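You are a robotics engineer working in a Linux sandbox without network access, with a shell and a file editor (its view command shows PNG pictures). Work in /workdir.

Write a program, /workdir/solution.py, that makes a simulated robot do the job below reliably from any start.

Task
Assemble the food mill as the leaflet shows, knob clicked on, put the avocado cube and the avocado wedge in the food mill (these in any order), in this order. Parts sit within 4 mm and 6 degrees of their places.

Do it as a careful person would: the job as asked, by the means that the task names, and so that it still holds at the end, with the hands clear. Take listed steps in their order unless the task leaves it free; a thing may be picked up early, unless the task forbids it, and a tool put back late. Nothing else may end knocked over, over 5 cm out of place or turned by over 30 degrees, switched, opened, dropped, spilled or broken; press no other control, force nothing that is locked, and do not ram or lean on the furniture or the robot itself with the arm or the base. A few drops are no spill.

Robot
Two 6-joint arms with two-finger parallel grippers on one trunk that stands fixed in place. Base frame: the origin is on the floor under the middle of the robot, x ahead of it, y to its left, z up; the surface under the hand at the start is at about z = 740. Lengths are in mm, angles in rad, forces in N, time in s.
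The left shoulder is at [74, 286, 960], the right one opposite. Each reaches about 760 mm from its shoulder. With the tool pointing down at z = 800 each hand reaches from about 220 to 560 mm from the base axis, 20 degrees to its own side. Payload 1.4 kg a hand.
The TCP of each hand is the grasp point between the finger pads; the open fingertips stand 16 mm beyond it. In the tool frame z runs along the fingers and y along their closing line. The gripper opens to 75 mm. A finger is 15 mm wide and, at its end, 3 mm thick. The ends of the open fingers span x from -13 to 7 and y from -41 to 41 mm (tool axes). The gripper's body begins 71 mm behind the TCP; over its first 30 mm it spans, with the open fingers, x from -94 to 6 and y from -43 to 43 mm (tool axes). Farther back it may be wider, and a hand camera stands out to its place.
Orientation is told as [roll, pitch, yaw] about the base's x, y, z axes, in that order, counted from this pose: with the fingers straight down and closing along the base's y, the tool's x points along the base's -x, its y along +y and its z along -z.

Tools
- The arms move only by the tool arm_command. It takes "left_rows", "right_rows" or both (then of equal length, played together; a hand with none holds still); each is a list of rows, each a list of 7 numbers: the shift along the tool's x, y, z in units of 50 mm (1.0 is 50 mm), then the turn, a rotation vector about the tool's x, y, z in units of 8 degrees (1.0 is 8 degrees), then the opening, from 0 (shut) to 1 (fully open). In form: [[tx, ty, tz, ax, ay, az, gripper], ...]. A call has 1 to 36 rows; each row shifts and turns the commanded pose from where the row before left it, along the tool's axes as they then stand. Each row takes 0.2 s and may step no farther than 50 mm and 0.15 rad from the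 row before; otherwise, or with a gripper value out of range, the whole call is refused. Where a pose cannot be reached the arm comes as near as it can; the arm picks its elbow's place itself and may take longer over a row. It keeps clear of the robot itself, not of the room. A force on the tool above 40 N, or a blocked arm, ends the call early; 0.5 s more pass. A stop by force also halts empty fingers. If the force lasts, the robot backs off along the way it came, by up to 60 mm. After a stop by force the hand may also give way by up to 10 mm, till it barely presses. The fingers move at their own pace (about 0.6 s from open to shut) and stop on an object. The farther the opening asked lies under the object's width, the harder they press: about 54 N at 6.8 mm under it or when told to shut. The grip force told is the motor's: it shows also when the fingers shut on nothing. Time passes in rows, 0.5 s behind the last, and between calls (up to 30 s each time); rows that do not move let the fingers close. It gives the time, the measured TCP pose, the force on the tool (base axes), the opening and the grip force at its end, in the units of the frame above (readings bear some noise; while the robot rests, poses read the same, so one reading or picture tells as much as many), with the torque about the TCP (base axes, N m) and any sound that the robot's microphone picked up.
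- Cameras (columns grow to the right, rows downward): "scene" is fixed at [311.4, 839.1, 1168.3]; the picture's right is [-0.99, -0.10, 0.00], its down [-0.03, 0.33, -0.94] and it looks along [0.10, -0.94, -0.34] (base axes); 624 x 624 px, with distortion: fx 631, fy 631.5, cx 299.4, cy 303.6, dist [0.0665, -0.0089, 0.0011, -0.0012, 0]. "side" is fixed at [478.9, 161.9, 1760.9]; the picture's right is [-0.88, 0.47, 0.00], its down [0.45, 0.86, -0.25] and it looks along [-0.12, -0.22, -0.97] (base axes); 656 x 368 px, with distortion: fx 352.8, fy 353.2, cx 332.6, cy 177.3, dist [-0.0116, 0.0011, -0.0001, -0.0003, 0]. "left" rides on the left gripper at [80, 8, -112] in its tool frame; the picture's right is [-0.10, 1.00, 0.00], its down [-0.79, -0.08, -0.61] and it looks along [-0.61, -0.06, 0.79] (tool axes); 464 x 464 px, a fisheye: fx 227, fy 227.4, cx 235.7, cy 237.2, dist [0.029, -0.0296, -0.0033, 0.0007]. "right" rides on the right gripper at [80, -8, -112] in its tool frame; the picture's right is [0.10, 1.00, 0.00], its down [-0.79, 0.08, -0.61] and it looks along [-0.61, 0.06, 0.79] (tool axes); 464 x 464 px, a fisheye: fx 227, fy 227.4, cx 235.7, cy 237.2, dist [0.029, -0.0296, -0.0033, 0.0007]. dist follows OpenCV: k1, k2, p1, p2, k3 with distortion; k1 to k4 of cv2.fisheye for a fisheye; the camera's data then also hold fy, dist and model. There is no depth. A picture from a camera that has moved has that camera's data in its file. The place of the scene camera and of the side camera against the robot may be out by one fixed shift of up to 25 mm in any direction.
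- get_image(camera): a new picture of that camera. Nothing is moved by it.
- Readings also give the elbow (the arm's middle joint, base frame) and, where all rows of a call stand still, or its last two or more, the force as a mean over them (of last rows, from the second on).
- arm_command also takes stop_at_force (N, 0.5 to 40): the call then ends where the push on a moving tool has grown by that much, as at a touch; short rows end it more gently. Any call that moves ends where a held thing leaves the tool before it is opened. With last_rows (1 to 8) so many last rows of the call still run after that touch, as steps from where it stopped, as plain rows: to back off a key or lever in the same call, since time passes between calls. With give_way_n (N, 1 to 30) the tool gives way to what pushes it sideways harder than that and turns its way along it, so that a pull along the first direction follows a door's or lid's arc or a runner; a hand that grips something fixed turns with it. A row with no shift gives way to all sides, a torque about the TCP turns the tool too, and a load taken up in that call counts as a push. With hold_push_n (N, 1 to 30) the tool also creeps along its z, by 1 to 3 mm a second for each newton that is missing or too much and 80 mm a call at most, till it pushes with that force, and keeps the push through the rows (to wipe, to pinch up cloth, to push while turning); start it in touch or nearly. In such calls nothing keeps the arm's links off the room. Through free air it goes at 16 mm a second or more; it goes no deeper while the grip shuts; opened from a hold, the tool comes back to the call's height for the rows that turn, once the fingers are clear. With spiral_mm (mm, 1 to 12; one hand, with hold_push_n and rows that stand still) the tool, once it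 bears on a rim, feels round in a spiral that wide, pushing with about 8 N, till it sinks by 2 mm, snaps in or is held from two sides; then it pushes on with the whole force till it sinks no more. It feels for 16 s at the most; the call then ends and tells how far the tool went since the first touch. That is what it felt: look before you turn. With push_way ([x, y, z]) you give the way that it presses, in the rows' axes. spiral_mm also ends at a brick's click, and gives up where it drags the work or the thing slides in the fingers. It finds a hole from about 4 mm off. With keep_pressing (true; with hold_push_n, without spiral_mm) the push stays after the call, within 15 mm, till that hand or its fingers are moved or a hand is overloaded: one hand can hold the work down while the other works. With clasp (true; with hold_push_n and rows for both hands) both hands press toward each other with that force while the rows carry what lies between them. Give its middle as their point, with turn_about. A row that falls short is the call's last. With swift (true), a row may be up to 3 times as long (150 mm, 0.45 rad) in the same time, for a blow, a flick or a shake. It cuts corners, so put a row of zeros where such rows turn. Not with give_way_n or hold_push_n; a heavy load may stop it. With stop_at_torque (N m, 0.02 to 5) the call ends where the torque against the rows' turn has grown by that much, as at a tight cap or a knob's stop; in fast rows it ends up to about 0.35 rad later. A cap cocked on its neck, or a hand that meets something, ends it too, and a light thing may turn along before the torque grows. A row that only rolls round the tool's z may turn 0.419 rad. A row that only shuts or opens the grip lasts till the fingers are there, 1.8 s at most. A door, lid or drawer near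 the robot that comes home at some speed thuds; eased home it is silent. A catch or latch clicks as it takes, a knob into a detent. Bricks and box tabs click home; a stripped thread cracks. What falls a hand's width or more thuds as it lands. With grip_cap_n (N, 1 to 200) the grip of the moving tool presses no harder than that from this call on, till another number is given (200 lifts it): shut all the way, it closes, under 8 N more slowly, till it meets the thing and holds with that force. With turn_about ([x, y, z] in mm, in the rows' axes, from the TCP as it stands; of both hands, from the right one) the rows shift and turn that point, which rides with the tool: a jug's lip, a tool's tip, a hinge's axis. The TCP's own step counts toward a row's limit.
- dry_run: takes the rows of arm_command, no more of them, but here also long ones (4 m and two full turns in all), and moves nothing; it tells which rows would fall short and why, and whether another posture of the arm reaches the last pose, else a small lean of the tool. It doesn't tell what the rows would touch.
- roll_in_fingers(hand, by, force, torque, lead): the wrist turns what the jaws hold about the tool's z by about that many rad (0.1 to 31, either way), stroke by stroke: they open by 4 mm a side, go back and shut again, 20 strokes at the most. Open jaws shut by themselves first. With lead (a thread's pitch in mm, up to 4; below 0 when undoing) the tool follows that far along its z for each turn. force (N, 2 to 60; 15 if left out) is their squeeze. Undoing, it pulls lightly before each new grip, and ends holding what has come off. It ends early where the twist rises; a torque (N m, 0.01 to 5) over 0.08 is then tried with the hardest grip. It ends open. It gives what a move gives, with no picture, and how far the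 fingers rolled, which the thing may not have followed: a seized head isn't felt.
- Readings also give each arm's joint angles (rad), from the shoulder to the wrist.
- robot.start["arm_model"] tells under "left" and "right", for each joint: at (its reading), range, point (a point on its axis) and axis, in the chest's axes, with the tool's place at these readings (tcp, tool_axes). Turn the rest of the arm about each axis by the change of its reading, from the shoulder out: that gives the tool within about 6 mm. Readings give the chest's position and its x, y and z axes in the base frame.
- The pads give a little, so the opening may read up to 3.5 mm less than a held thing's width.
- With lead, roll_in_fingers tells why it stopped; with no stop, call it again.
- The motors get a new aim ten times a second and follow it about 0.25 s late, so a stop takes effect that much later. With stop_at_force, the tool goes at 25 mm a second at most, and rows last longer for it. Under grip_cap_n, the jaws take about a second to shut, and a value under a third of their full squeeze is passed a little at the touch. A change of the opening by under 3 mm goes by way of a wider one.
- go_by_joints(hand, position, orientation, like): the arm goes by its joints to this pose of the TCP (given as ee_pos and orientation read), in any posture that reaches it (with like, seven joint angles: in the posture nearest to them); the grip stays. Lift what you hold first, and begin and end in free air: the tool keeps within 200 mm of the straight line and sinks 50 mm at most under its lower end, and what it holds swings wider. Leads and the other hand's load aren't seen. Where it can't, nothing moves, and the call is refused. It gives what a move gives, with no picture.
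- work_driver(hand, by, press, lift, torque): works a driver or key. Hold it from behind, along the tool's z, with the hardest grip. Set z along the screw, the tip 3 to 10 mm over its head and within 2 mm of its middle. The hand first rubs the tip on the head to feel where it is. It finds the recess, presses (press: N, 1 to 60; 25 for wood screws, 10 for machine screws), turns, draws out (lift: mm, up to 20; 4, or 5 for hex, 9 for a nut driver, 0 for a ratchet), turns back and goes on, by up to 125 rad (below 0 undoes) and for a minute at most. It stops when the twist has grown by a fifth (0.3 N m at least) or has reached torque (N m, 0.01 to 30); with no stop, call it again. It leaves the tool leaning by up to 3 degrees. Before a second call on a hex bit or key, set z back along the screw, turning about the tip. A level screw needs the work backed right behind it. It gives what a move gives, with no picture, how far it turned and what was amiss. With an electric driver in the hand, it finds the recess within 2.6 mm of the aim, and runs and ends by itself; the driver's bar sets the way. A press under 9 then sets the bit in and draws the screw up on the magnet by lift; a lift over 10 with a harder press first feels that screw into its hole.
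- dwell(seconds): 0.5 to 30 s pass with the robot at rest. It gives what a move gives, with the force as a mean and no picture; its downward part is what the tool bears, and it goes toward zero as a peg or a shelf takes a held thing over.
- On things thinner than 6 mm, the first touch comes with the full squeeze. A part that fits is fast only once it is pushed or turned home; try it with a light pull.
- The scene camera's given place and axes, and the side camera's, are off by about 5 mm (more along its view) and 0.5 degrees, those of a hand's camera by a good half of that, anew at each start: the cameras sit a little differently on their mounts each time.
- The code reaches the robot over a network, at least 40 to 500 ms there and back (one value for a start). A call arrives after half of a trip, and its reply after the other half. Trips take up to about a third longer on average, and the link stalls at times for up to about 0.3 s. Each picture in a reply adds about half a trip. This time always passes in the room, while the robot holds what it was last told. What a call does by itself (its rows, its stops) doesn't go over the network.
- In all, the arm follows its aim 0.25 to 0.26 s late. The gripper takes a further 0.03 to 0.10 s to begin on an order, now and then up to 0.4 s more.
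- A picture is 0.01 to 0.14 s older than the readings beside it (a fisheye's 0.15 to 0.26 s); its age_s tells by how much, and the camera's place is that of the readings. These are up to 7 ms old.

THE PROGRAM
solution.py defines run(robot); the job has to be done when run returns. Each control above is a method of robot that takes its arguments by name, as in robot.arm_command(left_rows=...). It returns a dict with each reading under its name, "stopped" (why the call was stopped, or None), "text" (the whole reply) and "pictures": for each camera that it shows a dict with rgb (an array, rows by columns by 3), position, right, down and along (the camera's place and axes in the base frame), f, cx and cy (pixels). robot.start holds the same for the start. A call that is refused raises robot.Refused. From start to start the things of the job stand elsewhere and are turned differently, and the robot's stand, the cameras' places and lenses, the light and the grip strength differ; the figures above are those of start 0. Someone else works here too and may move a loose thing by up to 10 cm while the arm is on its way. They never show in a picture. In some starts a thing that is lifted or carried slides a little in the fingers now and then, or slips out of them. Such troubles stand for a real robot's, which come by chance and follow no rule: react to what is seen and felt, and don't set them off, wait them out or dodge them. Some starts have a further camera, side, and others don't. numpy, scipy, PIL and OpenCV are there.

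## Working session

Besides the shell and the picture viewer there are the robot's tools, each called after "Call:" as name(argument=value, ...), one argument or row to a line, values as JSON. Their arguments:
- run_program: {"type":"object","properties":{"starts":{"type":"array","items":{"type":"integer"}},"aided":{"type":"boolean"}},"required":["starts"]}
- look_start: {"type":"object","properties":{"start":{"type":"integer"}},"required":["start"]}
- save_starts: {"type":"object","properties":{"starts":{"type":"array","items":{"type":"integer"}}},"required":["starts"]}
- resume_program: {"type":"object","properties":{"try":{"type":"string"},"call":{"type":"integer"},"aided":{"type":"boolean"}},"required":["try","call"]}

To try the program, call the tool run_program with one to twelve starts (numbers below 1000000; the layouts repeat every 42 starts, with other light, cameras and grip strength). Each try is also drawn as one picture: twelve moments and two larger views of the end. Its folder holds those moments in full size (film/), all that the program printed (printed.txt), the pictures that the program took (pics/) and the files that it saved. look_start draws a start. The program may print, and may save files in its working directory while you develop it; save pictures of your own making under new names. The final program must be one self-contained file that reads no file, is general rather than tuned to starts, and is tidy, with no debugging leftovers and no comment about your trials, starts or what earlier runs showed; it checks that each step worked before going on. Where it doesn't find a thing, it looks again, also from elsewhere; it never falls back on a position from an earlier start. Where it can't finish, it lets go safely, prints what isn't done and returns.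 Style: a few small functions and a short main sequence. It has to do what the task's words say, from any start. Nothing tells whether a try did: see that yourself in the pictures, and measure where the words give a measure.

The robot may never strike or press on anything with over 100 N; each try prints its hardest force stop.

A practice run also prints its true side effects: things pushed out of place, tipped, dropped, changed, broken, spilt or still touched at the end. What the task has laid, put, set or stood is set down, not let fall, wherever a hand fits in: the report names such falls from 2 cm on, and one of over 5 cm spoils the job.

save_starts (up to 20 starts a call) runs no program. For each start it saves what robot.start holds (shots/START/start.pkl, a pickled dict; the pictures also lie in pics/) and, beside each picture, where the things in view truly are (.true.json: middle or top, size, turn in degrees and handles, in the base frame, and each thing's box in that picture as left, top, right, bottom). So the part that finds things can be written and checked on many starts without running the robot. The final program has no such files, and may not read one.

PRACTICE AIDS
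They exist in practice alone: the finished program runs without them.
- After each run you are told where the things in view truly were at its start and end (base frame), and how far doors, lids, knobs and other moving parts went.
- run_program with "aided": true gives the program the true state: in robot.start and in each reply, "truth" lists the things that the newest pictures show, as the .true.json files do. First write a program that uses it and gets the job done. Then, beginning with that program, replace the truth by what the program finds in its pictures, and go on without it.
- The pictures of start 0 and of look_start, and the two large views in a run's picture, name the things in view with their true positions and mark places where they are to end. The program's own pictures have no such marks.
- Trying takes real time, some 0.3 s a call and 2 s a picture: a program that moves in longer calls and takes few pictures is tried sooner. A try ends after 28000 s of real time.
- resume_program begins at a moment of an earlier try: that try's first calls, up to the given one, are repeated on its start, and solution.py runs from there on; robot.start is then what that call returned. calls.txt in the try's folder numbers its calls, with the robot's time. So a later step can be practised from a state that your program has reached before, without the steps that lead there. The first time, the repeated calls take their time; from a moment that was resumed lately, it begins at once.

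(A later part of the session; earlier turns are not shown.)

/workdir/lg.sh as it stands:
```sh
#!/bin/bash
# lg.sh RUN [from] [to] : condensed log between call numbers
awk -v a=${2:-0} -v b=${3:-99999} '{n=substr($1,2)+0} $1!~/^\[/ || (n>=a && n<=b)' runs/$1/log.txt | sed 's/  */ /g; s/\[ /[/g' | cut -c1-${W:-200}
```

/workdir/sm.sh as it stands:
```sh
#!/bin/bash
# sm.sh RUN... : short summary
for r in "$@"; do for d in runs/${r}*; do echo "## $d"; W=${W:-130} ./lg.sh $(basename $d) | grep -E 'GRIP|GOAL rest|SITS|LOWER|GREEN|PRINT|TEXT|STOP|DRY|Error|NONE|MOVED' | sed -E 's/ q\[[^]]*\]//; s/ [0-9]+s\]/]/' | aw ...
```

Call:
run_program(
  starts=[12,14,15,16,17,18,19,20],
  aided=true,
)

```text
start 12: the program ran to its end; ended at 886 s after 419 calls; force stops 0; side effects: none; picture: runs/034_start12/film.png
truly, at the start (base frame, mm): yellow pudding basin middle [457.0, 65.0, 776.0], turned -90.0 degrees; mill hopper middle [434.0, 298.0, 774.0], turned -125.0 degrees; sieve disc middle [582.0, -113.0, 793.0], turned -84.0 degrees; crank paddle middle [349.0, -161.0, 767.0], turned -88.0 degrees; coil spring middle [286.0, -10.0, 750.0], turned 35.0 degrees; lock knob middle [353.0, -283.0, 749.0], turned 50.0 degrees; avocado cube middle [274.0, -73.0, 756.0], turned -93.0 degrees; food mill top [455.0, 330.0, 765.0], turned 145.0 degrees; avocado wedge middle [277.0, -131.0, 756.0], turned -81.0 degrees; blue tasting dish middle [276.0, -102.0, 744.0], turned -87.0 degrees; oak peg board middle [453.0, -165.0, 757.0], turned -92.0 degrees; condensed milk tin middle [347.0, -325.0, 773.0], turned -90.0 degrees; sprinkles jar middle [432.0, -325.0, 777.0], turned -90.0 degrees; chocolate tub middle [557.0, -247.0, 767.0], turned -90.0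 degrees; vanilla bottle middle [510.0, -333.0, 781.0], turned -90.0 degrees; wafer box middle [590.0, -333.0, 780.0], turned -90.0 degrees
truly, at the end (base frame, mm): yellow pudding basin middle [458.0, 65.0, 776.0], turned -90.0 degrees; mill hopper middle [433.0, 93.0, 810.0], turned 131.0 degrees; sieve disc middle [459.0, 65.0, 833.0], turned -64.0 degrees; crank paddle middle [467.0, 66.0, 834.0], turned 7.0 degrees; coil spring middle [460.0, 65.0, 865.0], turned 37.0 degrees; lock knob middle [459.0, 65.0, 885.0], turned 82.0 degrees; avocado cube middle [438.0, 39.0, 811.0], turned -131.0 degrees; food mill top [458.0, 64.0, 802.0], turned 41.0 degrees; avocado wedge middle [431.0, 81.0, 803.0], turned -33.0 degrees; condensed milk tin middle [347.0, -325.0, 773.0], turned -90.0 degrees; brown carton left bottom flap middle [360.0, -465.0, 748.0], turned to 0.0 degrees (shut 90.0, open 0.0); sprinkles jar middle [432.0, -325.0, 777.0], turned -90.0 degrees; brown carton front bottom flap middle [356.0, -490.0, 742.0], turned to 0.0 degrees (shut 90.0, open 0.0); brown carton left wall middle [450.0, -465.0, 748.0], turned to 2.0 degrees (shut 90.0, open 0.0); brown carton middle [450.0, -490.0, 742.0], turned -90.0 degrees; vanilla bottle middle [510.0, -333.0, 781.0], turned -90.0 degrees
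truly, parts that move: brown carton left bottom flap turns from 90 (shut) to 0 (open) degrees: 0 at the start, 0 to 0 on the way, 0 at the end; brown carton front bottom flap turns from 90 (shut) to 0 (open) degrees: 0 at the start, 0 to 0 on the way, 0 at the end; brown carton left wall turns from 90 (shut) to 0 (open) degrees: 2 at the start, 2 to 2 on the way, 2 at the end; brown carton left top flap turns from 90 (shut) to 0 (open) degrees: 0 at the start, 0 to 0 on the way, 0 at the end; brown carton front top flap turns from 90 (shut) to 0 (open) degrees: 0 at the start, 0 to 0 on the way, 0 at the end
Trouble: the hopper is not where it was.
The mill is assembled and both pieces of avocado are in it.

start 14: the program ran to its end; ended at 920 s after 504 calls; force stops 0; side effects: none; picture: runs/034_start14/film.png
truly, at the start (base frame, mm): yellow pudding basin middle [468.0, -19.0, 776.0], turned -89.0 degrees; mill hopper middle [387.0, 201.0, 774.0], turned -85.0 degrees; sieve disc middle [325.0, -262.0, 793.0], turned -20.0 degrees; crank paddle middle [556.0, -152.0, 767.0], turned 131.0 degrees; coil spring middle [560.0, -302.0, 750.0], turned 170.0 degrees; lock knob middle [380.0, -169.0, 749.0], turned 0.0 degrees; avocado cube middle [345.0, -120.0, 756.0], turned 172.0 degrees; food mill top [384.0, 239.0, 765.0], turned -175.0 degrees; avocado wedge middle [287.0, -118.0, 756.0], turned -176.0 degrees; blue tasting dish middle [316.0, -119.0, 744.0], turned 178.0 degrees; oak peg board middle [450.0, -222.0, 757.0], turned -90.0 degrees; condensed milk tin middle [347.0, -425.0, 773.0], turned -90.0 degrees; sprinkles jar middle [432.0, -425.0, 777.0], turned -90.0 degrees; chocolate tub middle [557.0, -347.0, 767.0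], turned -90.0 degrees; vanilla bottle middle [510.0, -433.0, 781.0], turned -90.0 degrees; wafer box middle [590.0, -433.0, 780.0], turned -90.0 degrees
truly, at the end (base frame, mm): yellow pudding basin middle [468.0, -19.0, 776.0], turned -89.0 degrees; mill hopper middle [433.0, -7.0, 810.0], turned 160.0 degrees; sieve disc middle [469.0, -20.0, 833.0], turned 60.0 degrees; crank paddle middle [476.0, -23.0, 834.0], turned -29.0 degrees; coil spring middle [469.0, -19.0, 865.0], turned -103.0 degrees; lock knob middle [469.0, -20.0, 885.0], turned 70.0 degrees; avocado cube middle [458.0, 13.0, 802.0], turned 108.0 degrees; food mill top [469.0, -20.0, 802.0], turned 70.0 degrees; avocado wedge middle [437.0, -29.0, 812.0], turned -154.0 degrees; condensed milk tin middle [347.0, -425.0, 773.0], turned -90.0 degrees; sprinkles jar middle [432.0, -425.0, 777.0], turned -90.0 degrees; brown carton left bottom flap middle [360.0, -565.0, 748.0], turned to 0.0 degrees (shut 90.0, open 0.0); vanilla bottle middle [510.0, -433.0, 781.0], turned -90.0 degrees; brown carton front bottom flap middle [356.0, -590.0, 742.0], turned to 0.0 degrees (shut 90.0, open 0.0); brown carton left wall middle [450.0, -565.0, 748.0], turned to 2.0 degrees (shut 90.0, open 0.0); oak peg board middle [450.0, -222.0, 757.0], turned -90.0 degrees
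truly, parts that move: brown carton left bottom flap turns from 90 (shut) to 0 (open) degrees: 0 at the start, 0 to 0 on the way, 0 at the end; brown carton front bottom flap turns from 90 (shut) to 0 (open) degrees: 0 at the start, 0 to 0 on the way, 0 at the end; brown carton left wall turns from 90 (shut) to 0 (open) degrees: 2 at the start, 2 to 2 on the way, 2 at the end; brown carton left top flap turns from 90 (shut) to 0 (open) degrees: 0 at the start, 0 to 0 on the way, 0 at the end
Trouble: the spring does not go home.
The mill is assembled and both pieces of avocado are in it.

start 15: the program ran to its end; ended at 951 s after 491 calls; force stops 0; side effects: none; picture: runs/034_start15/film.png
truly, at the start (base frame, mm): yellow pudding basin middle [479.0, 5.0, 776.0], turned 170.0 degrees; mill hopper middle [386.0, 240.0, 774.0], turned 64.0 degrees; sieve disc middle [511.0, -142.0, 793.0], turned -90.0 degrees; crank paddle middle [400.0, -231.0, 773.0], turned 116.0 degrees; coil spring middle [315.0, -137.0, 750.0], turned 47.0 degrees; lock knob middle [532.0, -235.0, 749.0], turned -3.0 degrees; avocado cube middle [245.0, -119.0, 756.0], turned 86.0 degrees; food mill top [369.0, 206.0, 765.0], turned -26.0 degrees; avocado wedge middle [243.0, -61.0, 756.0], turned 98.0 degrees; condensed milk tin middle [297.0, -375.0, 773.0], turned -90.0 degrees; brown carton left bottom flap middle [310.0, -515.0, 748.0], turned to 0.0 degrees (shut 90.0, open 0.0); brown carton front bottom flap middle [306.0, -540.0, 742.0], turned to 0.0 degrees (shut 90.0, open 0.0); sprinkles jar middle [382.0, -375.0, 777.0], turned -90.0 degrees; brown carton left wall middle [400.0, -515.0, 748.0], turned to 2.0 degrees (shut 90.0, open 0.0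); blue tasting dish middle [244.0, -90.0, 744.0], turned 92.0 degrees; brown carton middle [400.0, -540.0, 742.0], turned -90.0 degrees
truly, at the end (base frame, mm): yellow pudding basin middle [479.0, 5.0, 776.0], turned 170.0 degrees; mill hopper middle [517.0, 4.0, 810.0], turned -1.0 degrees; sieve disc middle [480.0, 4.0, 833.0], turned -100.0 degrees; crank paddle middle [488.0, 6.0, 834.0], turned 10.0 degrees; coil spring middle [480.0, 5.0, 865.0], turned 82.0 degrees; lock knob middle [480.0, 4.0, 885.0], turned 86.0 degrees; avocado cube middle [461.0, -21.0, 811.0], turned 44.0 degrees; food mill top [479.0, 5.0, 802.0], turned -91.0 degrees; avocado wedge middle [455.0, 20.0, 803.0], turned 154.0 degrees; condensed milk tin middle [297.0, -375.0, 773.0], turned -90.0 degrees; sprinkles jar middle [382.0, -375.0, 777.0], turned -90.0 degrees; brown carton left bottom flap middle [310.0, -515.0, 748.0], turned to 0.0 degrees (shut 90.0, open 0.0); vanilla bottle middle [460.0, -383.0, 781.0], turned -90.0 degrees; brown carton front bottom flap middle [306.0, -540.0, 742.0], turned to 0.0 degrees (shut 90.0, open 0.0); brown carton left wall middle [400.0, -515.0, 748.0], turned to 2.0 degrees (shut 90.0, open 0.0); brown carton middle [400.0, -540.0, 742.0], turned -90.0 degrees
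truly, parts that move: brown carton left bottom flap turns from 90 (shut) to 0 (open) degrees: 0 at the start, 0 to 0 on the way, 0 at the end; brown carton front bottom flap turns from 90 (shut) to 0 (open) degrees: 0 at the start, 0 to 0 on the way, 0 at the end; brown carton left wall turns from 90 (shut) to 0 (open) degrees: 2 at the start, 2 to 2 on the way, 2 at the end; brown carton left top flap turns from 90 (shut) to 0 (open) degrees: 0 at the start, 0 to 0 on the way, 0 at the end; brown carton front top flap turns from 90 (shut) to 0 (open) degrees: 0 at the start, 0 to 0 on the way, 0 at the end
Trouble: the right arm stopped: stopped in row 1 (right hand): the held thing left the tool; the commanded pose is now the measured one.
The mill is assembled and both pieces of avocado are in it.

start 16: the program ran to its end; ended at 1050 s after 427 calls; force stops 0; side effects: none; picture: runs/034_start16/film.png
truly, at the start (base frame, mm): yellow pudding basin middle [418.0, 121.0, 776.0], turned -4.0 degrees; mill hopper middle [331.0, 345.0, 774.0], turned 77.0 degrees; sieve disc middle [482.0, -86.0, 793.0], turned -89.0 degrees; crank paddle middle [299.0, 152.0, 767.0], turned 84.0 degrees; coil spring middle [386.0, -238.0, 750.0], turned -164.0 degrees; lock knob middle [396.0, -140.0, 761.0], turned -85.0 degrees; avocado cube middle [251.0, -147.0, 756.0], turned 164.0 degrees; food mill top [322.0, 308.0, 765.0], turned -13.0 degrees; avocado wedge middle [194.0, -137.0, 756.0], turned 176.0 degrees; oak peg board middle [367.0, -129.0, 757.0], turned -89.0 degrees; blue tasting dish middle [222.0, -142.0, 744.0], turned 170.0 degrees; sprinkles jar middle [332.0, -325.0, 777.0], turned -90.0 degrees; condensed milk tin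 middle [247.0, -325.0, 773.0], turned -90.0 degrees; chocolate tub middle [457.0, -247.0, 767.0], turned -90.0 degrees; vanilla bottle middle [410.0, -333.0, 781.0], turned -90.0 degrees; wafer box middle [490.0, -333.0, 780.0], turned -90.0 degrees
truly, at the end (base frame, mm): yellow pudding basin middle [419.0, 120.0, 776.0], turned -4.0 degrees; mill hopper middle [448.0, 143.0, 810.0], turned 39.0 degrees; sieve disc middle [420.0, 119.0, 833.0], turned -19.0 degrees; crank paddle middle [428.0, 116.0, 834.0], turned -16.0 degrees; coil spring middle [421.0, 118.0, 865.0], turned -79.0 degrees; lock knob middle [420.0, 119.0, 885.0], turned -18.0 degrees; avocado cube middle [420.0, 149.0, 800.0], turned -162.0 degrees; food mill top [419.0, 119.0, 802.0], turned -51.0 degrees; avocado wedge middle [387.0, 124.0, 807.0], turned 165.0 degrees; sprinkles jar middle [332.0, -325.0, 777.0], turned -90.0 degrees; condensed milk tin middle [247.0, -325.0, 773.0], turned -90.0 degrees; brown carton left bottom flap middle [260.0, -465.0, 748.0], turned to 0.0 degrees (shut 90.0, open 0.0); brown carton left wall middle [350.0, -465.0, 748.0], turned to 2.0 degrees (shut 90.0, open 0.0); vanilla bottle middle [410.0, -333.0, 781.0], turned -90.0 degrees; brown carton front bottom flap middle [256.0, -490.0, 742.0], turned to 0.0 degrees (shut 90.0, open 0.0); brown carton middle [350.0, -490.0, 742.0], turned -90.0 degrees
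truly, parts that move: brown carton left bottom flap turns from 90 (shut) to 0 (open) degrees: 0 at the start, 0 to 0 on the way, 0 at the end; brown carton left wall turns from 90 (shut) to 0 (open) degrees: 2 at the start, 2 to 2 on the way, 2 at the end; brown carton front bottom flap turns from 90 (shut) to 0 (open) degrees: 0 at the start, 0 to 0 on the way, 0 at the end; brown carton left top flap turns from 90 (shut) to 0 (open) degrees: 0 at the start, 0 to 0 on the way, 0 at the end; brown carton front top flap turns from 90 (shut) to 0 (open) degrees: 0 at the start, 0 to 0 on the way, 0 at the end
Trouble: the right arm stopped: stopped in row 11 (right hand): the held thing left the tool; the commanded pose is now the measured one.
The mill is assembled and both pieces of avocado are in it.

start 17: the program ran to its end; ended at 805 s after 394 calls; force stops 0; side effects: none; picture: runs/034_start17/film.png
truly, at the start (base frame, mm): yellow pudding basin middle [465.0, -82.0, 776.0], turned -153.0 degrees; mill hopper middle [379.0, 170.0, 774.0], turned 64.0 degrees; sieve disc middle [540.0, -243.0, 793.0], turned -84.0 degrees; crank paddle middle [319.0, -294.0, 771.0], turned -83.0 degrees; coil spring middle [294.0, -405.0, 750.0], turned -5.0 degrees; lock knob middle [540.0, -327.0, 749.0], turned 129.0 degrees; avocado cube middle [269.0, -104.0, 756.0], turned -59.0 degrees; food mill top [362.0, 136.0, 765.0], turned -26.0 degrees; avocado wedge middle [304.0, -151.0, 756.0], turned -47.0 degrees; blue tasting dish middle [286.0, -127.0, 744.0], turned -53.0 degrees; oak peg board middle [402.0, -296.0, 757.0], turned -95.0 degrees; condensed milk tin middle [297.0, -475.0, 773.0], turned -90.0 degrees; sprinkles jar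 middle [382.0, -475.0, 777.0], turned -90.0 degrees; chocolate tub middle [507.0, -397.0, 767.0], turned -90.0 degrees; vanilla bottle middle [460.0, -483.0, 781.0], turned -90.0 degrees; wafer box middle [540.0, -483.0, 780.0], turned -90.0 degrees
truly, at the end (base frame, mm): yellow pudding basin middle [465.0, -82.0, 776.0], turned -153.0 degrees; mill hopper middle [499.0, -65.0, 810.0], turned 28.0 degrees; sieve disc middle [465.0, -82.0, 833.0], turned -63.0 degrees; crank paddle middle [473.0, -85.0, 834.0], turned -21.0 degrees; coil spring middle [464.0, -82.0, 865.0], turned 97.0 degrees; lock knob middle [465.0, -82.0, 885.0], turned -126.0 degrees; avocado cube middle [472.0, -105.0, 795.0], turned -4.0 degrees; food mill top [465.0, -83.0, 802.0], turned -62.0 degrees; avocado wedge middle [434.0, -80.0, 809.0], turned 5.0 degrees; condensed milk tin middle [297.0, -475.0, 773.0], turned -90.0 degrees; sprinkles jar middle [382.0, -475.0, 777.0], turned -90.0 degrees; vanilla bottle middle [460.0, -483.0, 781.0], turned -90.0 degrees; oak peg board middle [402.0, -296.0, 757.0], turned -95.0 degrees; can lid middle [430.0, 520.0, 752.0], turned -90.0 degrees; churn bridge middle [505.0, 433.0, 759.0], turned 0.0 degrees; brown carton left bottom flap middle [310.0, -615.0, 748.0], turned to 0.0 degrees (shut 90.0, open 0.0)
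truly, parts that move: brown carton left bottom flap turns from 90 (shut) to 0 (open) degrees: 0 at the start, 0 to 0 on the way, 0 at the end; brown carton left wall turns from 90 (shut) to 0 (open) degrees: 2 at the start, 2 to 2 on the way, 2 at the end; brown carton front bottom flap turns from 90 (shut) to 0 (open) degrees: 0 at the start, 0 to 0 on the way, 0 at the end
The mill is assembled and both pieces of avocado are in it.

start 18: the program ran to its end; ended at 730 s after 379 calls; force stops 0; side effects: none; picture: runs/034_start18/film.png
truly, at the start (base frame, mm): yellow pudding basin middle [440.0, 104.0, 776.0], turned -93.0 degrees; mill hopper middle [346.0, 348.0, 774.0], turned 35.0 degrees; sieve disc middle [523.0, -33.0, 793.0], turned -90.0 degrees; crank paddle middle [405.0, -44.0, 800.0], turned -4.0 degrees; coil spring middle [251.0, -138.0, 750.0], turned -80.0 degrees; lock knob middle [394.0, -195.0, 749.0], turned 38.0 degrees; avocado cube middle [274.0, 77.0, 756.0], turned -122.0 degrees; food mill top [315.0, 326.0, 765.0], turned -55.0 degrees; avocado wedge middle [248.0, 25.0, 756.0], turned -110.0 degrees; blue tasting dish middle [261.0, 51.0, 744.0], turned -116.0 degrees; oak peg board middle [393.0, -71.0, 757.0], turned -94.0 degrees; condensed milk tin middle [297.0, -275.0, 773.0], turned -90.0 degrees; sprinkles jar middle [382.0, -275.0, 777.0], turned -90.0 degrees; chocolate tub middle [507.0, -197.0, 767.0], turned -90.0 degrees; vanilla bottle middle [460.0, -283.0, 781.0], turned -90.0 degrees; wafer box middle [540.0, -283.0, 780.0], turned -90.0 degrees
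truly, at the end (base frame, mm): yellow pudding basin middle [440.0, 104.0, 776.0], turned -93.0 degrees; mill hopper middle [472.0, 124.0, 810.0], turned 32.0 degrees; sieve disc middle [440.0, 105.0, 833.0], turned -78.0 degrees; crank paddle middle [448.0, 103.0, 834.0], turned -9.0 degrees; coil spring middle [441.0, 104.0, 865.0], turned -33.0 degrees; lock knob middle [440.0, 105.0, 885.0], turned 95.0 degrees; avocado cube middle [419.0, 124.0, 803.0], turned -33.0 degrees; food mill top [440.0, 104.0, 802.0], turned -58.0 degrees; avocado wedge middle [415.0, 82.0, 812.0], turned -135.0 degrees; brown carton left bottom flap middle [310.0, -415.0, 748.0], turned to 0.0 degrees (shut 90.0, open 0.0); condensed milk tin middle [297.0, -275.0, 773.0], turned -90.0 degrees; brown carton front bottom flap middle [306.0, -440.0, 742.0], turned to 0.0 degrees (shut 90.0, open 0.0); sprinkles jar middle [382.0, -275.0, 777.0], turned -90.0 degrees; brown carton left wall middle [400.0, -415.0, 748.0], turned to 2.0 degrees (shut 90.0, open 0.0); vanilla bottle middle [460.0, -283.0, 781.0], turned -90.0 degrees; brown carton back bottom flap middle [306.0, -590.0, 751.0], turned to 0.0 degrees (shut 90.0, open 0.0)
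truly, parts that move: brown carton left bottom flap turns from 90 (shut) to 0 (open) degrees: 0 at the start, 0 to 0 on the way, 0 at the end; brown carton front bottom flap turns from 90 (shut) to 0 (open) degrees: 0 at the start, 0 to 0 on the way, 0 at the end; brown carton left wall turns from 90 (shut) to 0 (open) degrees: 2 at the start, 2 to 2 on the way, 2 at the end; brown carton left top flap turns from 90 (shut) to 0 (open) degrees: 0 at the start, 0 to 0 on the way, 0 at the end; brown carton front top flap turns from 90 (shut) to 0 (open) degrees: 0 at the start, 0 to 0 on the way, 0 at the end; brown carton back bottom flap turns from 90 (shut) to 0 (open) degrees: 0 at the start, 0 to 0 on the way, 0 at the end
The mill is assembled and both pieces of avocado are in it.

start 19: the program ran to its end; ended at 1259 s after 454 calls; force stops 0; side effects: none; picture: runs/034_start19/film.png
truly, at the start (base frame, mm): yellow pudding basin middle [357.0, 73.0, 776.0], turned 88.0 degrees; mill hopper middle [550.0, 237.0, 774.0], turned 95.0 degrees; sieve disc middle [590.0, -42.0, 793.0], turned -83.0 degrees; crank paddle middle [459.0, -75.0, 800.0], turned -12.0 degrees; coil spring middle [245.0, -58.0, 750.0], turned -28.0 degrees; lock knob middle [483.0, 87.0, 749.0], turned -170.0 degrees; avocado cube middle [314.0, -129.0, 756.0], turned 78.0 degrees; food mill top [553.0, 199.0, 765.0], turned 5.0 degrees; avocado wedge middle [319.0, -72.0, 756.0], turned 90.0 degrees; blue tasting dish middle [317.0, -101.0, 744.0], turned 84.0 degrees; oak peg board middle [443.0, -100.0, 757.0], turned -102.0 degrees; condensed milk tin middle [347.0, -325.0, 773.0], turned -90.0 degrees; sprinkles jar middle [432.0, -325.0, 777.0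], turned -90.0 degrees; chocolate tub middle [557.0, -247.0, 767.0], turned -90.0 degrees; vanilla bottle middle [510.0, -333.0, 781.0], turned -90.0 degrees; wafer box middle [590.0, -333.0, 780.0], turned -90.0 degrees
truly, at the end (base frame, mm): yellow pudding basin middle [357.0, 73.0, 776.0], turned 88.0 degrees; mill hopper middle [351.0, 110.0, 810.0], turned 100.0 degrees; sieve disc middle [358.0, 71.0, 833.0], turned -49.0 degrees; crank paddle middle [364.0, 76.0, 834.0], turned 39.0 degrees; coil spring middle [245.0, -58.0, 750.0], turned -28.0 degrees; lock knob middle [483.0, 87.0, 749.0], turned -170.0 degrees; avocado cube middle [314.0, -129.0, 756.0], turned 78.0 degrees; food mill top [357.0, 72.0, 802.0], turned 10.0 degrees; avocado wedge middle [319.0, -72.0, 756.0], turned 90.0 degrees; condensed milk tin middle [347.0, -325.0, 773.0], turned -90.0 degrees; brown carton left bottom flap middle [360.0, -465.0, 748.0], turned to 0.0 degrees (shut 90.0, open 0.0); sprinkles jar middle [432.0, -325.0, 777.0], turned -90.0 degrees; brown carton front bottom flap middle [356.0, -490.0, 742.0], turned to 0.0 degrees (shut 90.0, open 0.0); brown carton left wall middle [450.0, -465.0, 748.0], turned to 2.0 degrees (shut 90.0, open 0.0); brown carton middle [450.0, -490.0, 742.0], turned -90.0 degrees; vanilla bottle middle [510.0, -333.0, 781.0], turned -90.0 degrees
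truly, parts that move: brown carton left bottom flap turns from 90 (shut) to 0 (open) degrees: 0 at the start, 0 to 0 on the way, 0 at the end; brown carton front bottom flap turns from 90 (shut) to 0 (open) degrees: 0 at the start, 0 to 0 on the way, 0 at the end; brown carton left wall turns from 90 (shut) to 0 (open) degrees: 2 at the start, 2 to 2 on the way, 2 at the end; brown carton left top flap turns from 90 (shut) to 0 (open) degrees: 0 at the start, 0 to 0 on the way, 0 at the end; brown carton front top flap turns from 90 (shut) to 0 (open) degrees: 0 at the start, 0 to 0 on the way, 0 at the end
Trouble: the disc is not where it was.
Trouble: no grip brings the spring to its place.
Trouble: no grip brings the spring to its place.
Trouble: no grip brings the spring to its place.
Trouble: no grip brings the spring to its place.
Trouble: no grip brings the spring to its place.
Trouble: no grip brings the spring to its place.
Not done: spring, knob, avocado wedge, avocado cube

start 20: the program ran to its end; ended at 899 s after 444 calls; force stops 0; side effects: none; picture: runs/034_start20/film.png
truly, at the start (base frame, mm): yellow pudding basin middle [441.0, -81.0, 776.0], turned 150.0 degrees; mill hopper middle [462.0, 175.0, 774.0], turned 61.0 degrees; sieve disc middle [590.0, -259.0, 793.0], turned -97.0 degrees; crank paddle middle [460.0, -244.0, 800.0], turned 0.0 degrees; coil spring middle [582.0, -130.0, 750.0], turned 49.0 degrees; lock knob middle [420.0, -369.0, 749.0], turned -46.0 degrees; avocado cube middle [331.0, -331.0, 756.0], turned -108.0 degrees; food mill top [443.0, 142.0, 765.0], turned -29.0 degrees; avocado wedge middle [319.0, -388.0, 756.0], turned -96.0 degrees; blue tasting dish middle [325.0, -360.0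, 744.0], turned -102.0 degrees; oak peg board middle [450.0, -272.0, 757.0], turned -90.0 degrees; condensed milk tin middle [347.0, -475.0, 773.0], turned -90.0 degrees; sprinkles jar middle [432.0, -475.0, 777.0], turned -90.0 degrees; chocolate tub middle [557.0, -397.0, 767.0], turned -90.0 degrees; vanilla bottle middle [510.0, -483.0, 781.0], turned -90.0 degrees; wafer box middle [590.0, -483.0, 780.0], turned -90.0 degrees
truly, at the end (base frame, mm): yellow pudding basin middle [441.0, -81.0, 776.0], turned 150.0 degrees; mill hopper middle [422.0, -48.0, 810.0], turned 120.0 degrees; sieve disc middle [441.0, -80.0, 833.0], turned -45.0 degrees; crank paddle middle [449.0, -77.0, 834.0], turned 19.0 degrees; coil spring middle [441.0, -79.0, 865.0], turned -2.0 degrees; lock knob middle [441.0, -80.0, 885.0], turned 86.0 degrees; avocado cube middle [424.0, -62.0, 801.0], turned -124.0 degrees; food mill top [441.0, -81.0, 802.0], turned 30.0 degrees; avocado wedge middle [415.0, -95.0, 808.0], turned -152.0 degrees; condensed milk tin middle [347.0, -475.0, 773.0], turned -90.0 degrees; blue tasting dish middle [326.0, -360.0, 744.0], turned -101.0 degrees; sprinkles jar middle [432.0, -475.0, 777.0], turned -90.0 degrees; oak peg board middle [449.0, -272.0, 757.0], turned -89.0 degrees; vanilla bottle middle [510.0, -483.0, 781.0], turned -90.0 degrees; can lid middle [480.0, 520.0, 752.0], turned -90.0 degrees; brown carton left bottom flap middle [360.0, -615.0, 748.0], turned to 0.0 degrees (shut 90.0, open 0.0)
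truly, parts that move: brown carton left bottom flap turns from 90 (shut) to 0 (open) degrees: 0 at the start, 0 to 0 on the way, 0 at the end
Trouble: the knob is not where it was.
The mill is assembled and both pieces of avocado are in it.
```

```bash
cd /workdir; ./sm.sh 034 | sed -E 's/; the commanded pose[^[]*//g; s/ T\[[^]]*\] y[-0-9]+ / /g; s/ TEXT heard://; s/ \[[0-9]+\] SITS True \[[^]]*\]//g' | cut -c1-330
```

```text
## runs/034_start12

[44] GRIP hopper left h54 p20 0.2 [48] MOVED mill hopper [-6. -58. 0.] 
[50] PRINT Trouble: the hopper is not where it was. 
[94] GRIP hopper left h56 p20 1.4 [129] LOWER -0.4 
[138] GRIP disc right h20 p35 0.3 [171] LOWER 1.1 
[180] GRIP paddle left h-127 p11 4.3 [229] LOWER -2.3 
[238] GRIP spring left h-51 p20 0.5 [272] LOWER -1.4 
[281] GRIP knob left h-90 p50 2.3 [314] LOWER 1.1 [315] snap 
[323] GRIP avocado wedge left h-81 p10 0.8 [360] LOWER -0.7 [369] GREEN True [439.9 71.3 799.5] t8 
[371] GRIP avocado cube right h83 p10 1.3 [408] LOWER -2.1 [417] GREEN True [446. 28.5 799.5] t13 
[419] PRINT The mill is assembled and both pieces of avocado are in it. 
## runs/034_start14

[44] GRIP hopper right h96 p35 0.7 [79] LOWER 0.0 
[88] GRIP disc right h-41 p25 0.2 [130] LOWER -0.3 
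[139] GRIP paddle right h87 p44 19.5 [152] GOAL rest [480.9 143.4 747.1] h20 p45 14.2 
[163] GRIP paddle left h23 p15 7.1 [203] LOWER -1.1 
[212] GRIP spring right h-80 p45 3.5 [243] LOWER 29.7 [258] LOWER 29.4 [275] LOWER 11.4 
[276] PRINT Trouble: the spring does not go home. [331] LOWER 7.6 [358] LOWER -0.9 
[367] GRIP knob right h-29 p25 0.4 [398] snap [400] LOWER -0.2 
[408] GRIP avocado wedge right h5 p-0 1.4 [445] LOWER -2.5 [454] GREEN True [427. -21.7 802.7] t13 
[456] GRIP avocado cube left h-8 p30 0.9 [493] LOWER 0.2 [502] GREEN True [448.1 -1.9 802.6] t9 
[504] PRINT The mill is assembled and both pieces of avocado are in it. 
## runs/034_start15

[44] GRIP hopper left h65 p40 1.4 [81] LOWER -0.5 
[90] GRIP disc right h16 p30 0.2 [105] STOPPED stopped in row 1 (right hand): the held thing left the tool[105] TEXT stopped in row 1 (right hand): the held thing left the tool
[105] PRINT Trouble: the right arm stopped: stopped in row 1 (right hand): the held thing left the tool
[149] GRIP disc left h-24 p50 0.5 [191] LOWER 0.8 
[200] GRIP paddle right h73 p1 4.5 [213] GOAL rest [326.4 7.5 747.1] h79 p-5 11.5 
[224] GRIP paddle right h86 p16 4.0 [282] LOWER 0.0 
[291] GRIP spring left h-59 p30 0.6 [334] LOWER 2.1 
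[343] GRIP knob right h-60 p45 1.5 [382] snap [385] LOWER 0.3 
[393] GRIP avocado wedge left h-81 p-0 0.6 [430] LOWER -2.5 [439] GREEN True [466.8 21.6 800.7] t9 
[441] GRIP avocado cube right h86 p-0 1.3 [480] LOWER -1.1 [489] GREEN True [473.8 -8.6 800.7] t13 
[491] PRINT The mill is assembled and both pieces of avocado are in it. 
## runs/034_start16

[44] GRIP hopper left h77 p15 0.2 [79] LOWER 1.0 
[88] GRIP disc right h28 p35 0.2 [103] STOPPED stopped in row 11 (right hand): the held thing left the tool[103] TEXT stopped in row 11 (right hand): the held thing left the tool
[103] PRINT Trouble: the right arm stopped: stopped in row 11 (right hand): the held thing left the tool
[147] GRIP disc left h-45 p35 0.3 [180] LOWER 0.6 
[189] GRIP paddle left h30 p-20 5.6 [229] LOWER -0.7 
[238] GRIP spring right h-30 p35 0.7 [272] LOWER -0.5 
[281] GRIP knob right h-17 p35 0.3 [321] snap [323] LOWER 0.7 
[331] GRIP avocado wedge left h-3 p-0 5.7 [368] LOWER -1.7 [377] GREEN True [390.3 129.5 799.8] t13 
[379] GRIP avocado cube left h-104 p20 1.3 [416] LOWER 0.4 [417] MOVED avocado wedge [-4. -4. 0.] [425] GREEN True [420.1 152.3 799.8] t6 
[427] PRINT The mill is assembled and both pieces of avocado are in it. 
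## runs/034_start17

[44] GRIP hopper right h66 p45 2.5 [79] LOWER 1.1 
[88] GRIP disc right h9 p25 0.1 [121] LOWER 0.7 
[130] GRIP paddle right h31 p29 12.2 [143] GOAL rest [344.2 67.3 747.1] h50 p15 11.9 
[155] GRIP paddle left h-114 p-15 3.7 [195] LOWER -1.8 
[204] GRIP spring right h-71 p35 0.8 [247] LOWER -2.7 
[256] GRIP knob right h-47 p45 0.4 [289] LOWER 0.1 [290] snap 
[298] GRIP avocado wedge right h-46 p-0 0.5 [335] LOWER -2.8 [344] GREEN True [443.9 -59.5 802.6] t12 
[346] GRIP avocado cube right h33 p0 1.1 [383] LOWER -1.8 [384] MOVED avocado cube [9. 13. -20.] [392] GREEN True [483.6 -83.7 802.6] t0 
[394] PRINT The mill is assembled and both pieces of avocado are in it. 
## runs/034_start18

[44] GRIP hopper left h33 p25 0.3 [79] LOWER -0.1 
[88] GRIP disc right h29 p35 0.3 [130] LOWER 0.4 
[139] GRIP paddle left h-16 p23 0.6 [188] LOWER 0.3 
[197] GRIP spring left h-70 p20 0.6 [231] LOWER -0.2 
[240] GRIP knob right h-15 p40 0.3 [271] snap [273] LOWER 1.1 
[281] GRIP avocado wedge right h68 p-0 1.2 [318] LOWER -0.4 [327] GREEN True [436.3 79.6 800.2] t15 
[329] GRIP avocado cube left h-124 p-10 1.5 [368] LOWER -3.3 [377] GREEN True [435.4 94.9 800.2] t8 
[379] PRINT The mill is assembled and both pieces of avocado are in it. 
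## runs/034_start19

[44] GRIP hopper left h-85 p15 2.0 [79] LOWER -1.1 
[88] GRIP disc right h29 p40 0.3 [90] MOVED sieve disc [-11. 67. 0.] 
[91] PRINT Trouble: the disc is not where it was. 
[135] GRIP disc left h-30 p40 0.4 [168] LOWER 1.1 
[177] GRIP paddle right h-3 p23 0.5 [217] LOWER -0.3 
[226] PRINT Trouble: no grip brings the spring to its place. 
[270] PRINT Trouble: no grip brings the spring to its place. 
[314] PRINT Trouble: no grip brings the spring to its place. 
[358] PRINT Trouble: no grip brings the spring to its place. 
[402] PRINT Trouble: no grip brings the spring to its place. 
[446] PRINT Trouble: no grip brings the spring to its place. 
[446] PRINT Not done: spring, knob, avocado wedge, avocado cube 
## runs/034_start20

[44] GRIP hopper left h-119 p5 7.0 [57] GOAL rest [539.5 72.8 740. ] h-20 p5 5.3 
[69] GRIP hopper left h-20 p35 0.2 [104] LOWER -0.8 
[113] GRIP disc right h9 p30 0.2 [146] LOWER 0.0 
[155] GRIP paddle right h10 p19 0.5 [195] LOWER -1.2 
[204] GRIP spring right h50 p30 0.7 [238] LOWER -1.4 
[247] GRIP knob right h-89 p15 0.5 [251] MOVED lock knob [-15. -53. 0.] 
[253] PRINT Trouble: the knob is not where it was. 
[297] GRIP knob right h-70 p50 1.1 [339] LOWER 0.3 [340] snap 
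[348] GRIP avocado wedge right h84 p-0 1.3 [385] LOWER -1.8 [394] GREEN True [415. -91.4 801.1] t12 
[396] GRIP avocado cube right h-18 p0 1.4 [433] LOWER -3.1 [442] GREEN True [425.1 -56.4 801. ] t9 
[444] PRINT The mill is assembled and both pieces of avocado are in it. 
```

```bash
cd /workdir; W=190 ./lg.sh 034_start15 97 150 | grep -v -E 'find (basin|hopper|dish|board|avo|knob|spring)|fingers 7'; echo; W=190 ./lg.sh 034_start16 97 147 | grep -v -E 'find (basin|hopper|dish|board|avo|knob|spring)|fingers 7'; echo;  W=210 ./lg.sh 034_start14 212 360 | grep -v -E 'find|fingers 7|shift'
```

```text
[97 215s] shift [1. 0.5 -0.9] z847.5 lag[1.6 1. 3.7] F[0.6 -0. 1.3] w21.3
[98 216s] shift [-0.3 -0.3 0.7] z841.1 lag[1.2 0.8 4.4] F[1.1 0.5 1.1] w21.3
[99 216s] o12 disc moved [0.4 -0.2 -0.2] drift [0.2 -0.2 -0.1] [0.2 -0.2 -0. ] tilt0.1 z742.8 dis0.78(255)/0.79(305)/0.80(341) T[511. -142. 793.] y-90 t0
[101 221s] shift [-2.5 -0.9 -8.9] z840.8 lag[-1.6 -0.4 -5.7] F[-1. -0.3 -1.9] w7.1
[102 223s] shift [-2.6 -0.3 -2.8] z848.0 lag[-4.2 -0.7 -8.4] F[-0.3 0. -1.7] w7.1
[103 224s] shift [2.4 -0.1 7.5] z865.5 lag[-1.7 -0.7 -1.2] F[-1.5 -0.4 -0.4] w0.1
[103 224s] GOAL mill [490.7 10.1 781.2] h40 p30 q[0.6 0.7 1.3 0.6 1.5 -0.1] 0.1
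[105 225s] STOPPED stopped in row 1 (right hand): the held thing left the tool; the commanded pose is now the measured one
[105 225s] TEXT stopped in row 1 (right hand): the held thing left the tool; the commanded pose is now the measured one
[105 225s] PRINT Trouble: the right arm stopped: stopped in row 1 (right hand): the held thing left the tool; the commanded pose is now the measured one.
[149 325s] find disc 0.63 [519.7 -134.1 795. ] t0 T[506. -142. 793.] y-89 t0
[149 325s] find paddle 0.62 [415.6 -225.7 773.1] t49 T[400. -231. 773.] y116 t50
[149 325s] knob tilt 0 0.00 -0.29
[149 325s] ==== DO disc
[149 325s] GRIP disc left h-24 p50 q[0.8 1. 1.1 0.2 1.9 0.3] 0.5

[97 257s] o11 disc moved [0.7 -1.5 -0.4] drift [0.6 -1.5 -0.3] [0.6 -1.5 -0.2] tilt0.1 z742.5 dis0.81(271)/0.81(328)/0.79(364) T[482. -86. 793.] y-89 t0
[98 261s] fingers 6.8 54.9N
[99 263s] shift [-1.3 -0.8 -9.1] z839.2 lag[-1.7 0.8 -6.8] F[-0.1 0.4 -2.2] w6.8
[100 265s] shift [-5. -2.7 -3.1] z846.1 lag[-6.8 -1.8 -9.7] F[-0.1 0.6 -3. ] w6.8
[101 267s] shift [0.8 0.4 0.2] z856.2 lag[-6. -1.4 -9.5] F[-1.5 -0.6 -2.4] w6.8
[101 267s] GOAL mill [419.5 123.9 783.1] h50 p35 q[0.9 0.8 1.3 0.5 1.6 -0. ] 0.1
[103 271s] STOPPED stopped in row 11 (right hand): the held thing left the tool; the commanded pose is now the measured one
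[103 271s] TEXT stopped in row 11 (right hand): the held thing left the tool; the commanded pose is now the measured one
[103 271s] PRINT Trouble: the right arm stopped: stopped in row 11 (right hand): the held thing left the tool; the commanded pose is now the measured one.
[147 391s] find disc 0.77 [477. -74.2 794.3] t0 T[474. -80. 793.] y-83 t0
[147 391s] find paddle 0.53 [298.2 155.6 767.1] t56 T[299. 152. 767.] y84 t57
[147 391s] knob tilt 0 0.00 -0.38
[147 391s] ==== DO disc
[147 391s] GRIP disc left h-45 p35 q[0.7 0.8 1.3 0.4 1.5 -0.1] 0.3

[212 417s] ==== DO spring
[212 417s] GRIP spring right h-80 p45 q[0.2 1.1 1.1 1. 2.4 1.6] 3.5
[214 422s] approach True right [553.6 -290.7 764.8] off [-1. -0.8 2.1] trunk 321
[215 422s] best_move spring [-2.1 -0.2 -0.5] 0deg
[215 422s] o30 spring moved [-0. 1.3 -0.5] drift tilt0.0 z738.8 spr0.62(61) T[560. -302. 750.] y170 t0
[218 427s] o31 spring moved [-0.1 0.2 0.1] drift [-0. 0. -0.1] tilt0.0 z738.8 spr0.61(61)/0.56(70) T[560. -302. 750.] y170 t0
[221 430s] o32 spring moved [-0.1 0.4 0.3] drift [-0. 0. -0.] [-0. -0. 0.1] tilt0.0 z739.1 spr0.63(61)/0.54(70)/0.48(72) T[560. -302. 750.] y170 t0
[222 434s] fingers 13.5 18.6N
[225 438s] GOAL mill [461.2 -16.2 858.1] h60 p45 q[0.5 0.4 1.8 0.1 1.2 -0.4] 0.5
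[227 446s] approach True right [457.3 -22.9 879.8] off [-0.2 -3. -1.9] trunk 208
[229 452s] WATCHER [493.7 85. 914.2] q[0.2 0.5 1.8 0.2 0.9 0.9] room 52
[231 452s] best_move basin [0. 0. 0.] 0deg
[231 452s] best_move spring [0.8 1.4 2.1] 5deg
[231 452s] o33 spring moved [-0.3 -0.2 1.1] drift [0.1 0.3 0.5] [-0.1 -0.4 2.4] tilt5.5 rel[-0.6 -5.4 145. ] spr0.42(31)/0.31(45) pad0.51(259)/0.42(228) T[470. -24. 936.] y-53 t1
[235 457s] o34 spring moved [-1.3 2.1 -0.1] drift [-1.2 2.1 -0.2] [-0.1 -0.1 0. ] tilt0.6 rel[-1.1 1.1 121.7] spr0.30(30)/0.29(55) pad0.39(279)/0.44(227) T[469. -18. 912.] y-53 t5
[239 461s] o35 spring moved [-0.2 -0.4 -0.4] drift [-0. -0.1 0.8] [0. -0.1 -0. ] tilt0.4 rel[-0.7 -1.4 106.2] spr0.47(33)/0.56(38) pad0.37(266)/0.44(227) T[469. -21. 898.] y-53 t4
[243 465s] o36 spring moved [0.3 -0.9 0.3] drift [0.3 -0.9 0.1] [-0.2 -0.2 0. ] tilt1.9 rel[4.7 2.7 105.2] spr0.62(33)/0.50(38) pad0.15(278)/0.11(216) T[475. -17. 897.] y-52 t6
[243 465s] LOWER 29.7
[246 468s] best_move basin [-1.5 -1.5 0. ] 0deg
[246 468s] best_move spring [0.3 0.5 1. ] 5deg
[246 468s] o37 spring moved [0.1 0.8 0.4] drift [-0.4 -0. 1.1] [-0.6 -1.2 0.6] tilt7.5 rel[-2.9 -5.7 127.9] spr0.58(31)/0.25(45) pad0.44(259)/0.49(229) T[466. -26. 919.] y-54 t2
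[250 474s] o38 spring moved [-1.3 1.6 0.2] drift [-1.3 1.6 0.4] [-0.1 -0.1 0. ] tilt0.9 rel[-0.1 1.4 126.1] spr0.46(31)/0.29(58) pad0.36(266)/0.47(231) T[468. -20. 918.] y-52 t11
[254 478s] o39 spring moved [-0.1 -0.5 0. ] drift [-0. -0.5 -0. ] [-0. -0.1 -0. ] tilt0.2 rel[-0.3 -1.7 108.1] spr0.51(31)/0.27(40) pad0.36(244)/0.48(230) T[468. -23. 900.] y-53 t10
[258 482s] o40 spring moved [0.6 -0.6 0.9] drift [0.6 -0.6 0.4] [-0.1 -0.1 -0.1] tilt1.7 rel[3.9 1.6 104.9] spr0.30(31)/0.39(40) pad0.29(252)/0.19(226) T[472. -20. 896.] y-52 t11
[258 482s] LOWER 29.4
[261 485s] best_move basin [0. 0. 0.] 0deg
[261 485s] best_move spring [-0. -0. 0.] 0deg
[261 485s] o41 spring moved [0. -0.1 0.1] drift [-0.2 -0.6 0.6] [-1. -1.5 0.1] tilt2.1 rel[-3.9 -7.3 127.2] spr0.65(32)/0.19(45) pad0.38(249)/0.50(231) T[465. -28. 919.] y-53 t8
[265 490s] o42 spring moved [-0. 0.2 0.3] drift [-0.1 0. 0.3] [-0. -0. -0.] tilt0.9 rel[1.9 0.6 125.1] spr0.44(31)/0.32(46) pad0.33(267)/0.49(232) T[470. -20. 917.] y-53 t10
[269 494s] o43 spring moved [-0.4 0.8 0.2] drift [-0.4 0.8 0.1] [-0.1 -0.1 -0. ] tilt0.1 rel[0.2 0.4 108.6] spr0.52(32)/0.33(48) pad0.30(252)/0.51(232) T[469. -21. 901.] y-53 t9
[275 501s] o44 spring moved [-0.4 1.3 0.7] drift [-0.4 1.4 0.6] [-0. -0. -0.1] tilt1.0 rel[1.5 1.6 86.9] spr0.47(32)/0.22(45) pad0.33(216)/0.43(231) T[470. -20. 879.] y-53 t10
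[275 501s] LOWER 11.4
[276 505s] PRINT Trouble: the spring does not go home.
[282 521s] travel right [290. -400. 1000.] off [0.4 -0.2 -2.7] 0.5deg
[301 562s] ==== DO spring
[301 562s] GOAL mill [460.8 -15.9 858.6] h10 p55 q[0.8 0.4 2. -0.2 2. 0.4] 0.6
[303 593s] approach True right [449. -18. 876.7] off [-1.8 -1. -0.3] trunk 129
[305 599s] WATCHER [515.4 96.5 912.2] q[0.2 0.8 1. 1. 1.1 0.5] room 46
[307 599s] best_move basin [-1.5 0. 0. ] 0deg
[307 599s] best_move spring [-1.2 -0.2 0.9] 0deg
[307 599s] o45 spring moved [0.9 0.4 -0.2] drift [0.1 0.3 0.1] [-0.7 0.2 -0.1] tilt1.1 rel[-1.7 -2.4 144.4] spr0.45(31)/0.42(39) pad0.45(257)/0.47(245) T[465. -22. 935.] y-102 t9
[311 605s] o46 spring moved [-0.1 -0.6 0.7] drift [0.2 -0.6 0.4] [-0. -0. -0.] tilt0.2 rel[-0.6 -1.9 118.7] spr0.49(31)/0.32(37) pad0.41(245)/0.46(246) T[467. -22. 909.] y-103 t10
[315 609s] o47 spring moved [0.2 1.1 -1.3] drift [0.2 1.1 -0.9] [-0.1 0. -0. ] tilt0.0 rel[0.7 2.1 109. ] spr0.52(32)/0.21(37) pad0.36(246)/0.47(244) T[467. -18. 901.] y-102 t10
[320 615s] o48 spring moved [-1. 0.2 0.8] drift [-0.8 0.2 0.6] [-0. -0. 0.] tilt0.1 rel[-1.5 -0.4 120.3] spr0.51(31)/0.23(36) pad0.45(248)/0.47(251) T[466. -21. 911.] y-103 t10
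[324 619s] o49 spring moved [-0.6 0.5 -0.8] drift [-0.2 0.6 -0.5] [-0. -0. 0.] tilt0.3 rel[-1. -0.3 108.5] spr0.54(32)/0.15(36) pad0.39(242)/0.46(254) T[466. -21. 900.] y-103 t10
[331 626s] o50 spring moved [-1.5 -1.5 2. ] drift [-1.3 -1.4 1.4] [-0.2 -0. 0. ] tilt1.4 rel[1. 0.2 83.1] spr0.50(30)/0.37(30) pad0.40(172)/0.15(249) T[470. -19. 874.] y-103 t9
[331 626s] LOWER 7.6
[334 631s] best_move basin [0. -1.5 0. ] 0deg
[334 631s] best_move spring [-0. -0. -0.] 0deg
[334 631s] o51 spring moved [0.1 -1.1 0.6] drift [0.2 -1. 0.6] [-0.5 -1.3 -0.3] tilt3.0 rel[-5.2 -4.7 123.9] spr0.37(30)/0.57(36) pad0.41(243)/0.48(254) T[463. -24. 915.] y-103 t5
[338 636s] o52 spring moved [0.4 -0.2 0. ] drift [0.5 -0.2 -0.1] [-0. -0. 0.] tilt0.7 rel[1.2 -0.4 124.7] spr0.44(30)/0.62(37) pad0.41(256)/0.46(256) T[469. -20. 915.] y-103 t8
[342 640s] o53 spring moved [0.7 -1. -0. ] drift [0.7 -1. 0.1] [-0. -0. 0.] tilt0.4 rel[-0. -2.5 107.6] spr0.55(30)/0.28(33) pad0.35(244)/0.44(256) T[468. -22. 898.] y-103 t7
[347 646s] o54 spring moved [-0.3 0. 0. ] drift [-0.4 0. 0.1] [-0.1 -0. -0. ] tilt0.5 rel[-0.6 -0.1 122.9] spr0.49(30)/0.51(36) pad0.41(250)/0.46(254) T[468. -20. 914.] y-103 t8
[351 650s] o55 spring moved [0.3 0.2 -0.2] drift [0.3 0.3 -0. ] [0.4 -0.2 0.2] tilt0.1 rel[0.5 -0.3 109. ] spr0.45(31)/0.30(35) pad0.40(245)/0.44(252) T[468. -20. 900.] y-103 t7
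[358 657s] o56 spring moved [-0.8 0.3 -0.7] drift [0. 0.4 -0. ] [0. -0.1 0.1] tilt0.4 rel[-0.7 0. 74.6] spr0.60(33)/0.31(30) pad0.42(152)/0.46(236) T[468. -20. 866.] y-103 t8
[358 657s] LOWER -0.9
[359 660s] fingers 25.6 0.2N
```

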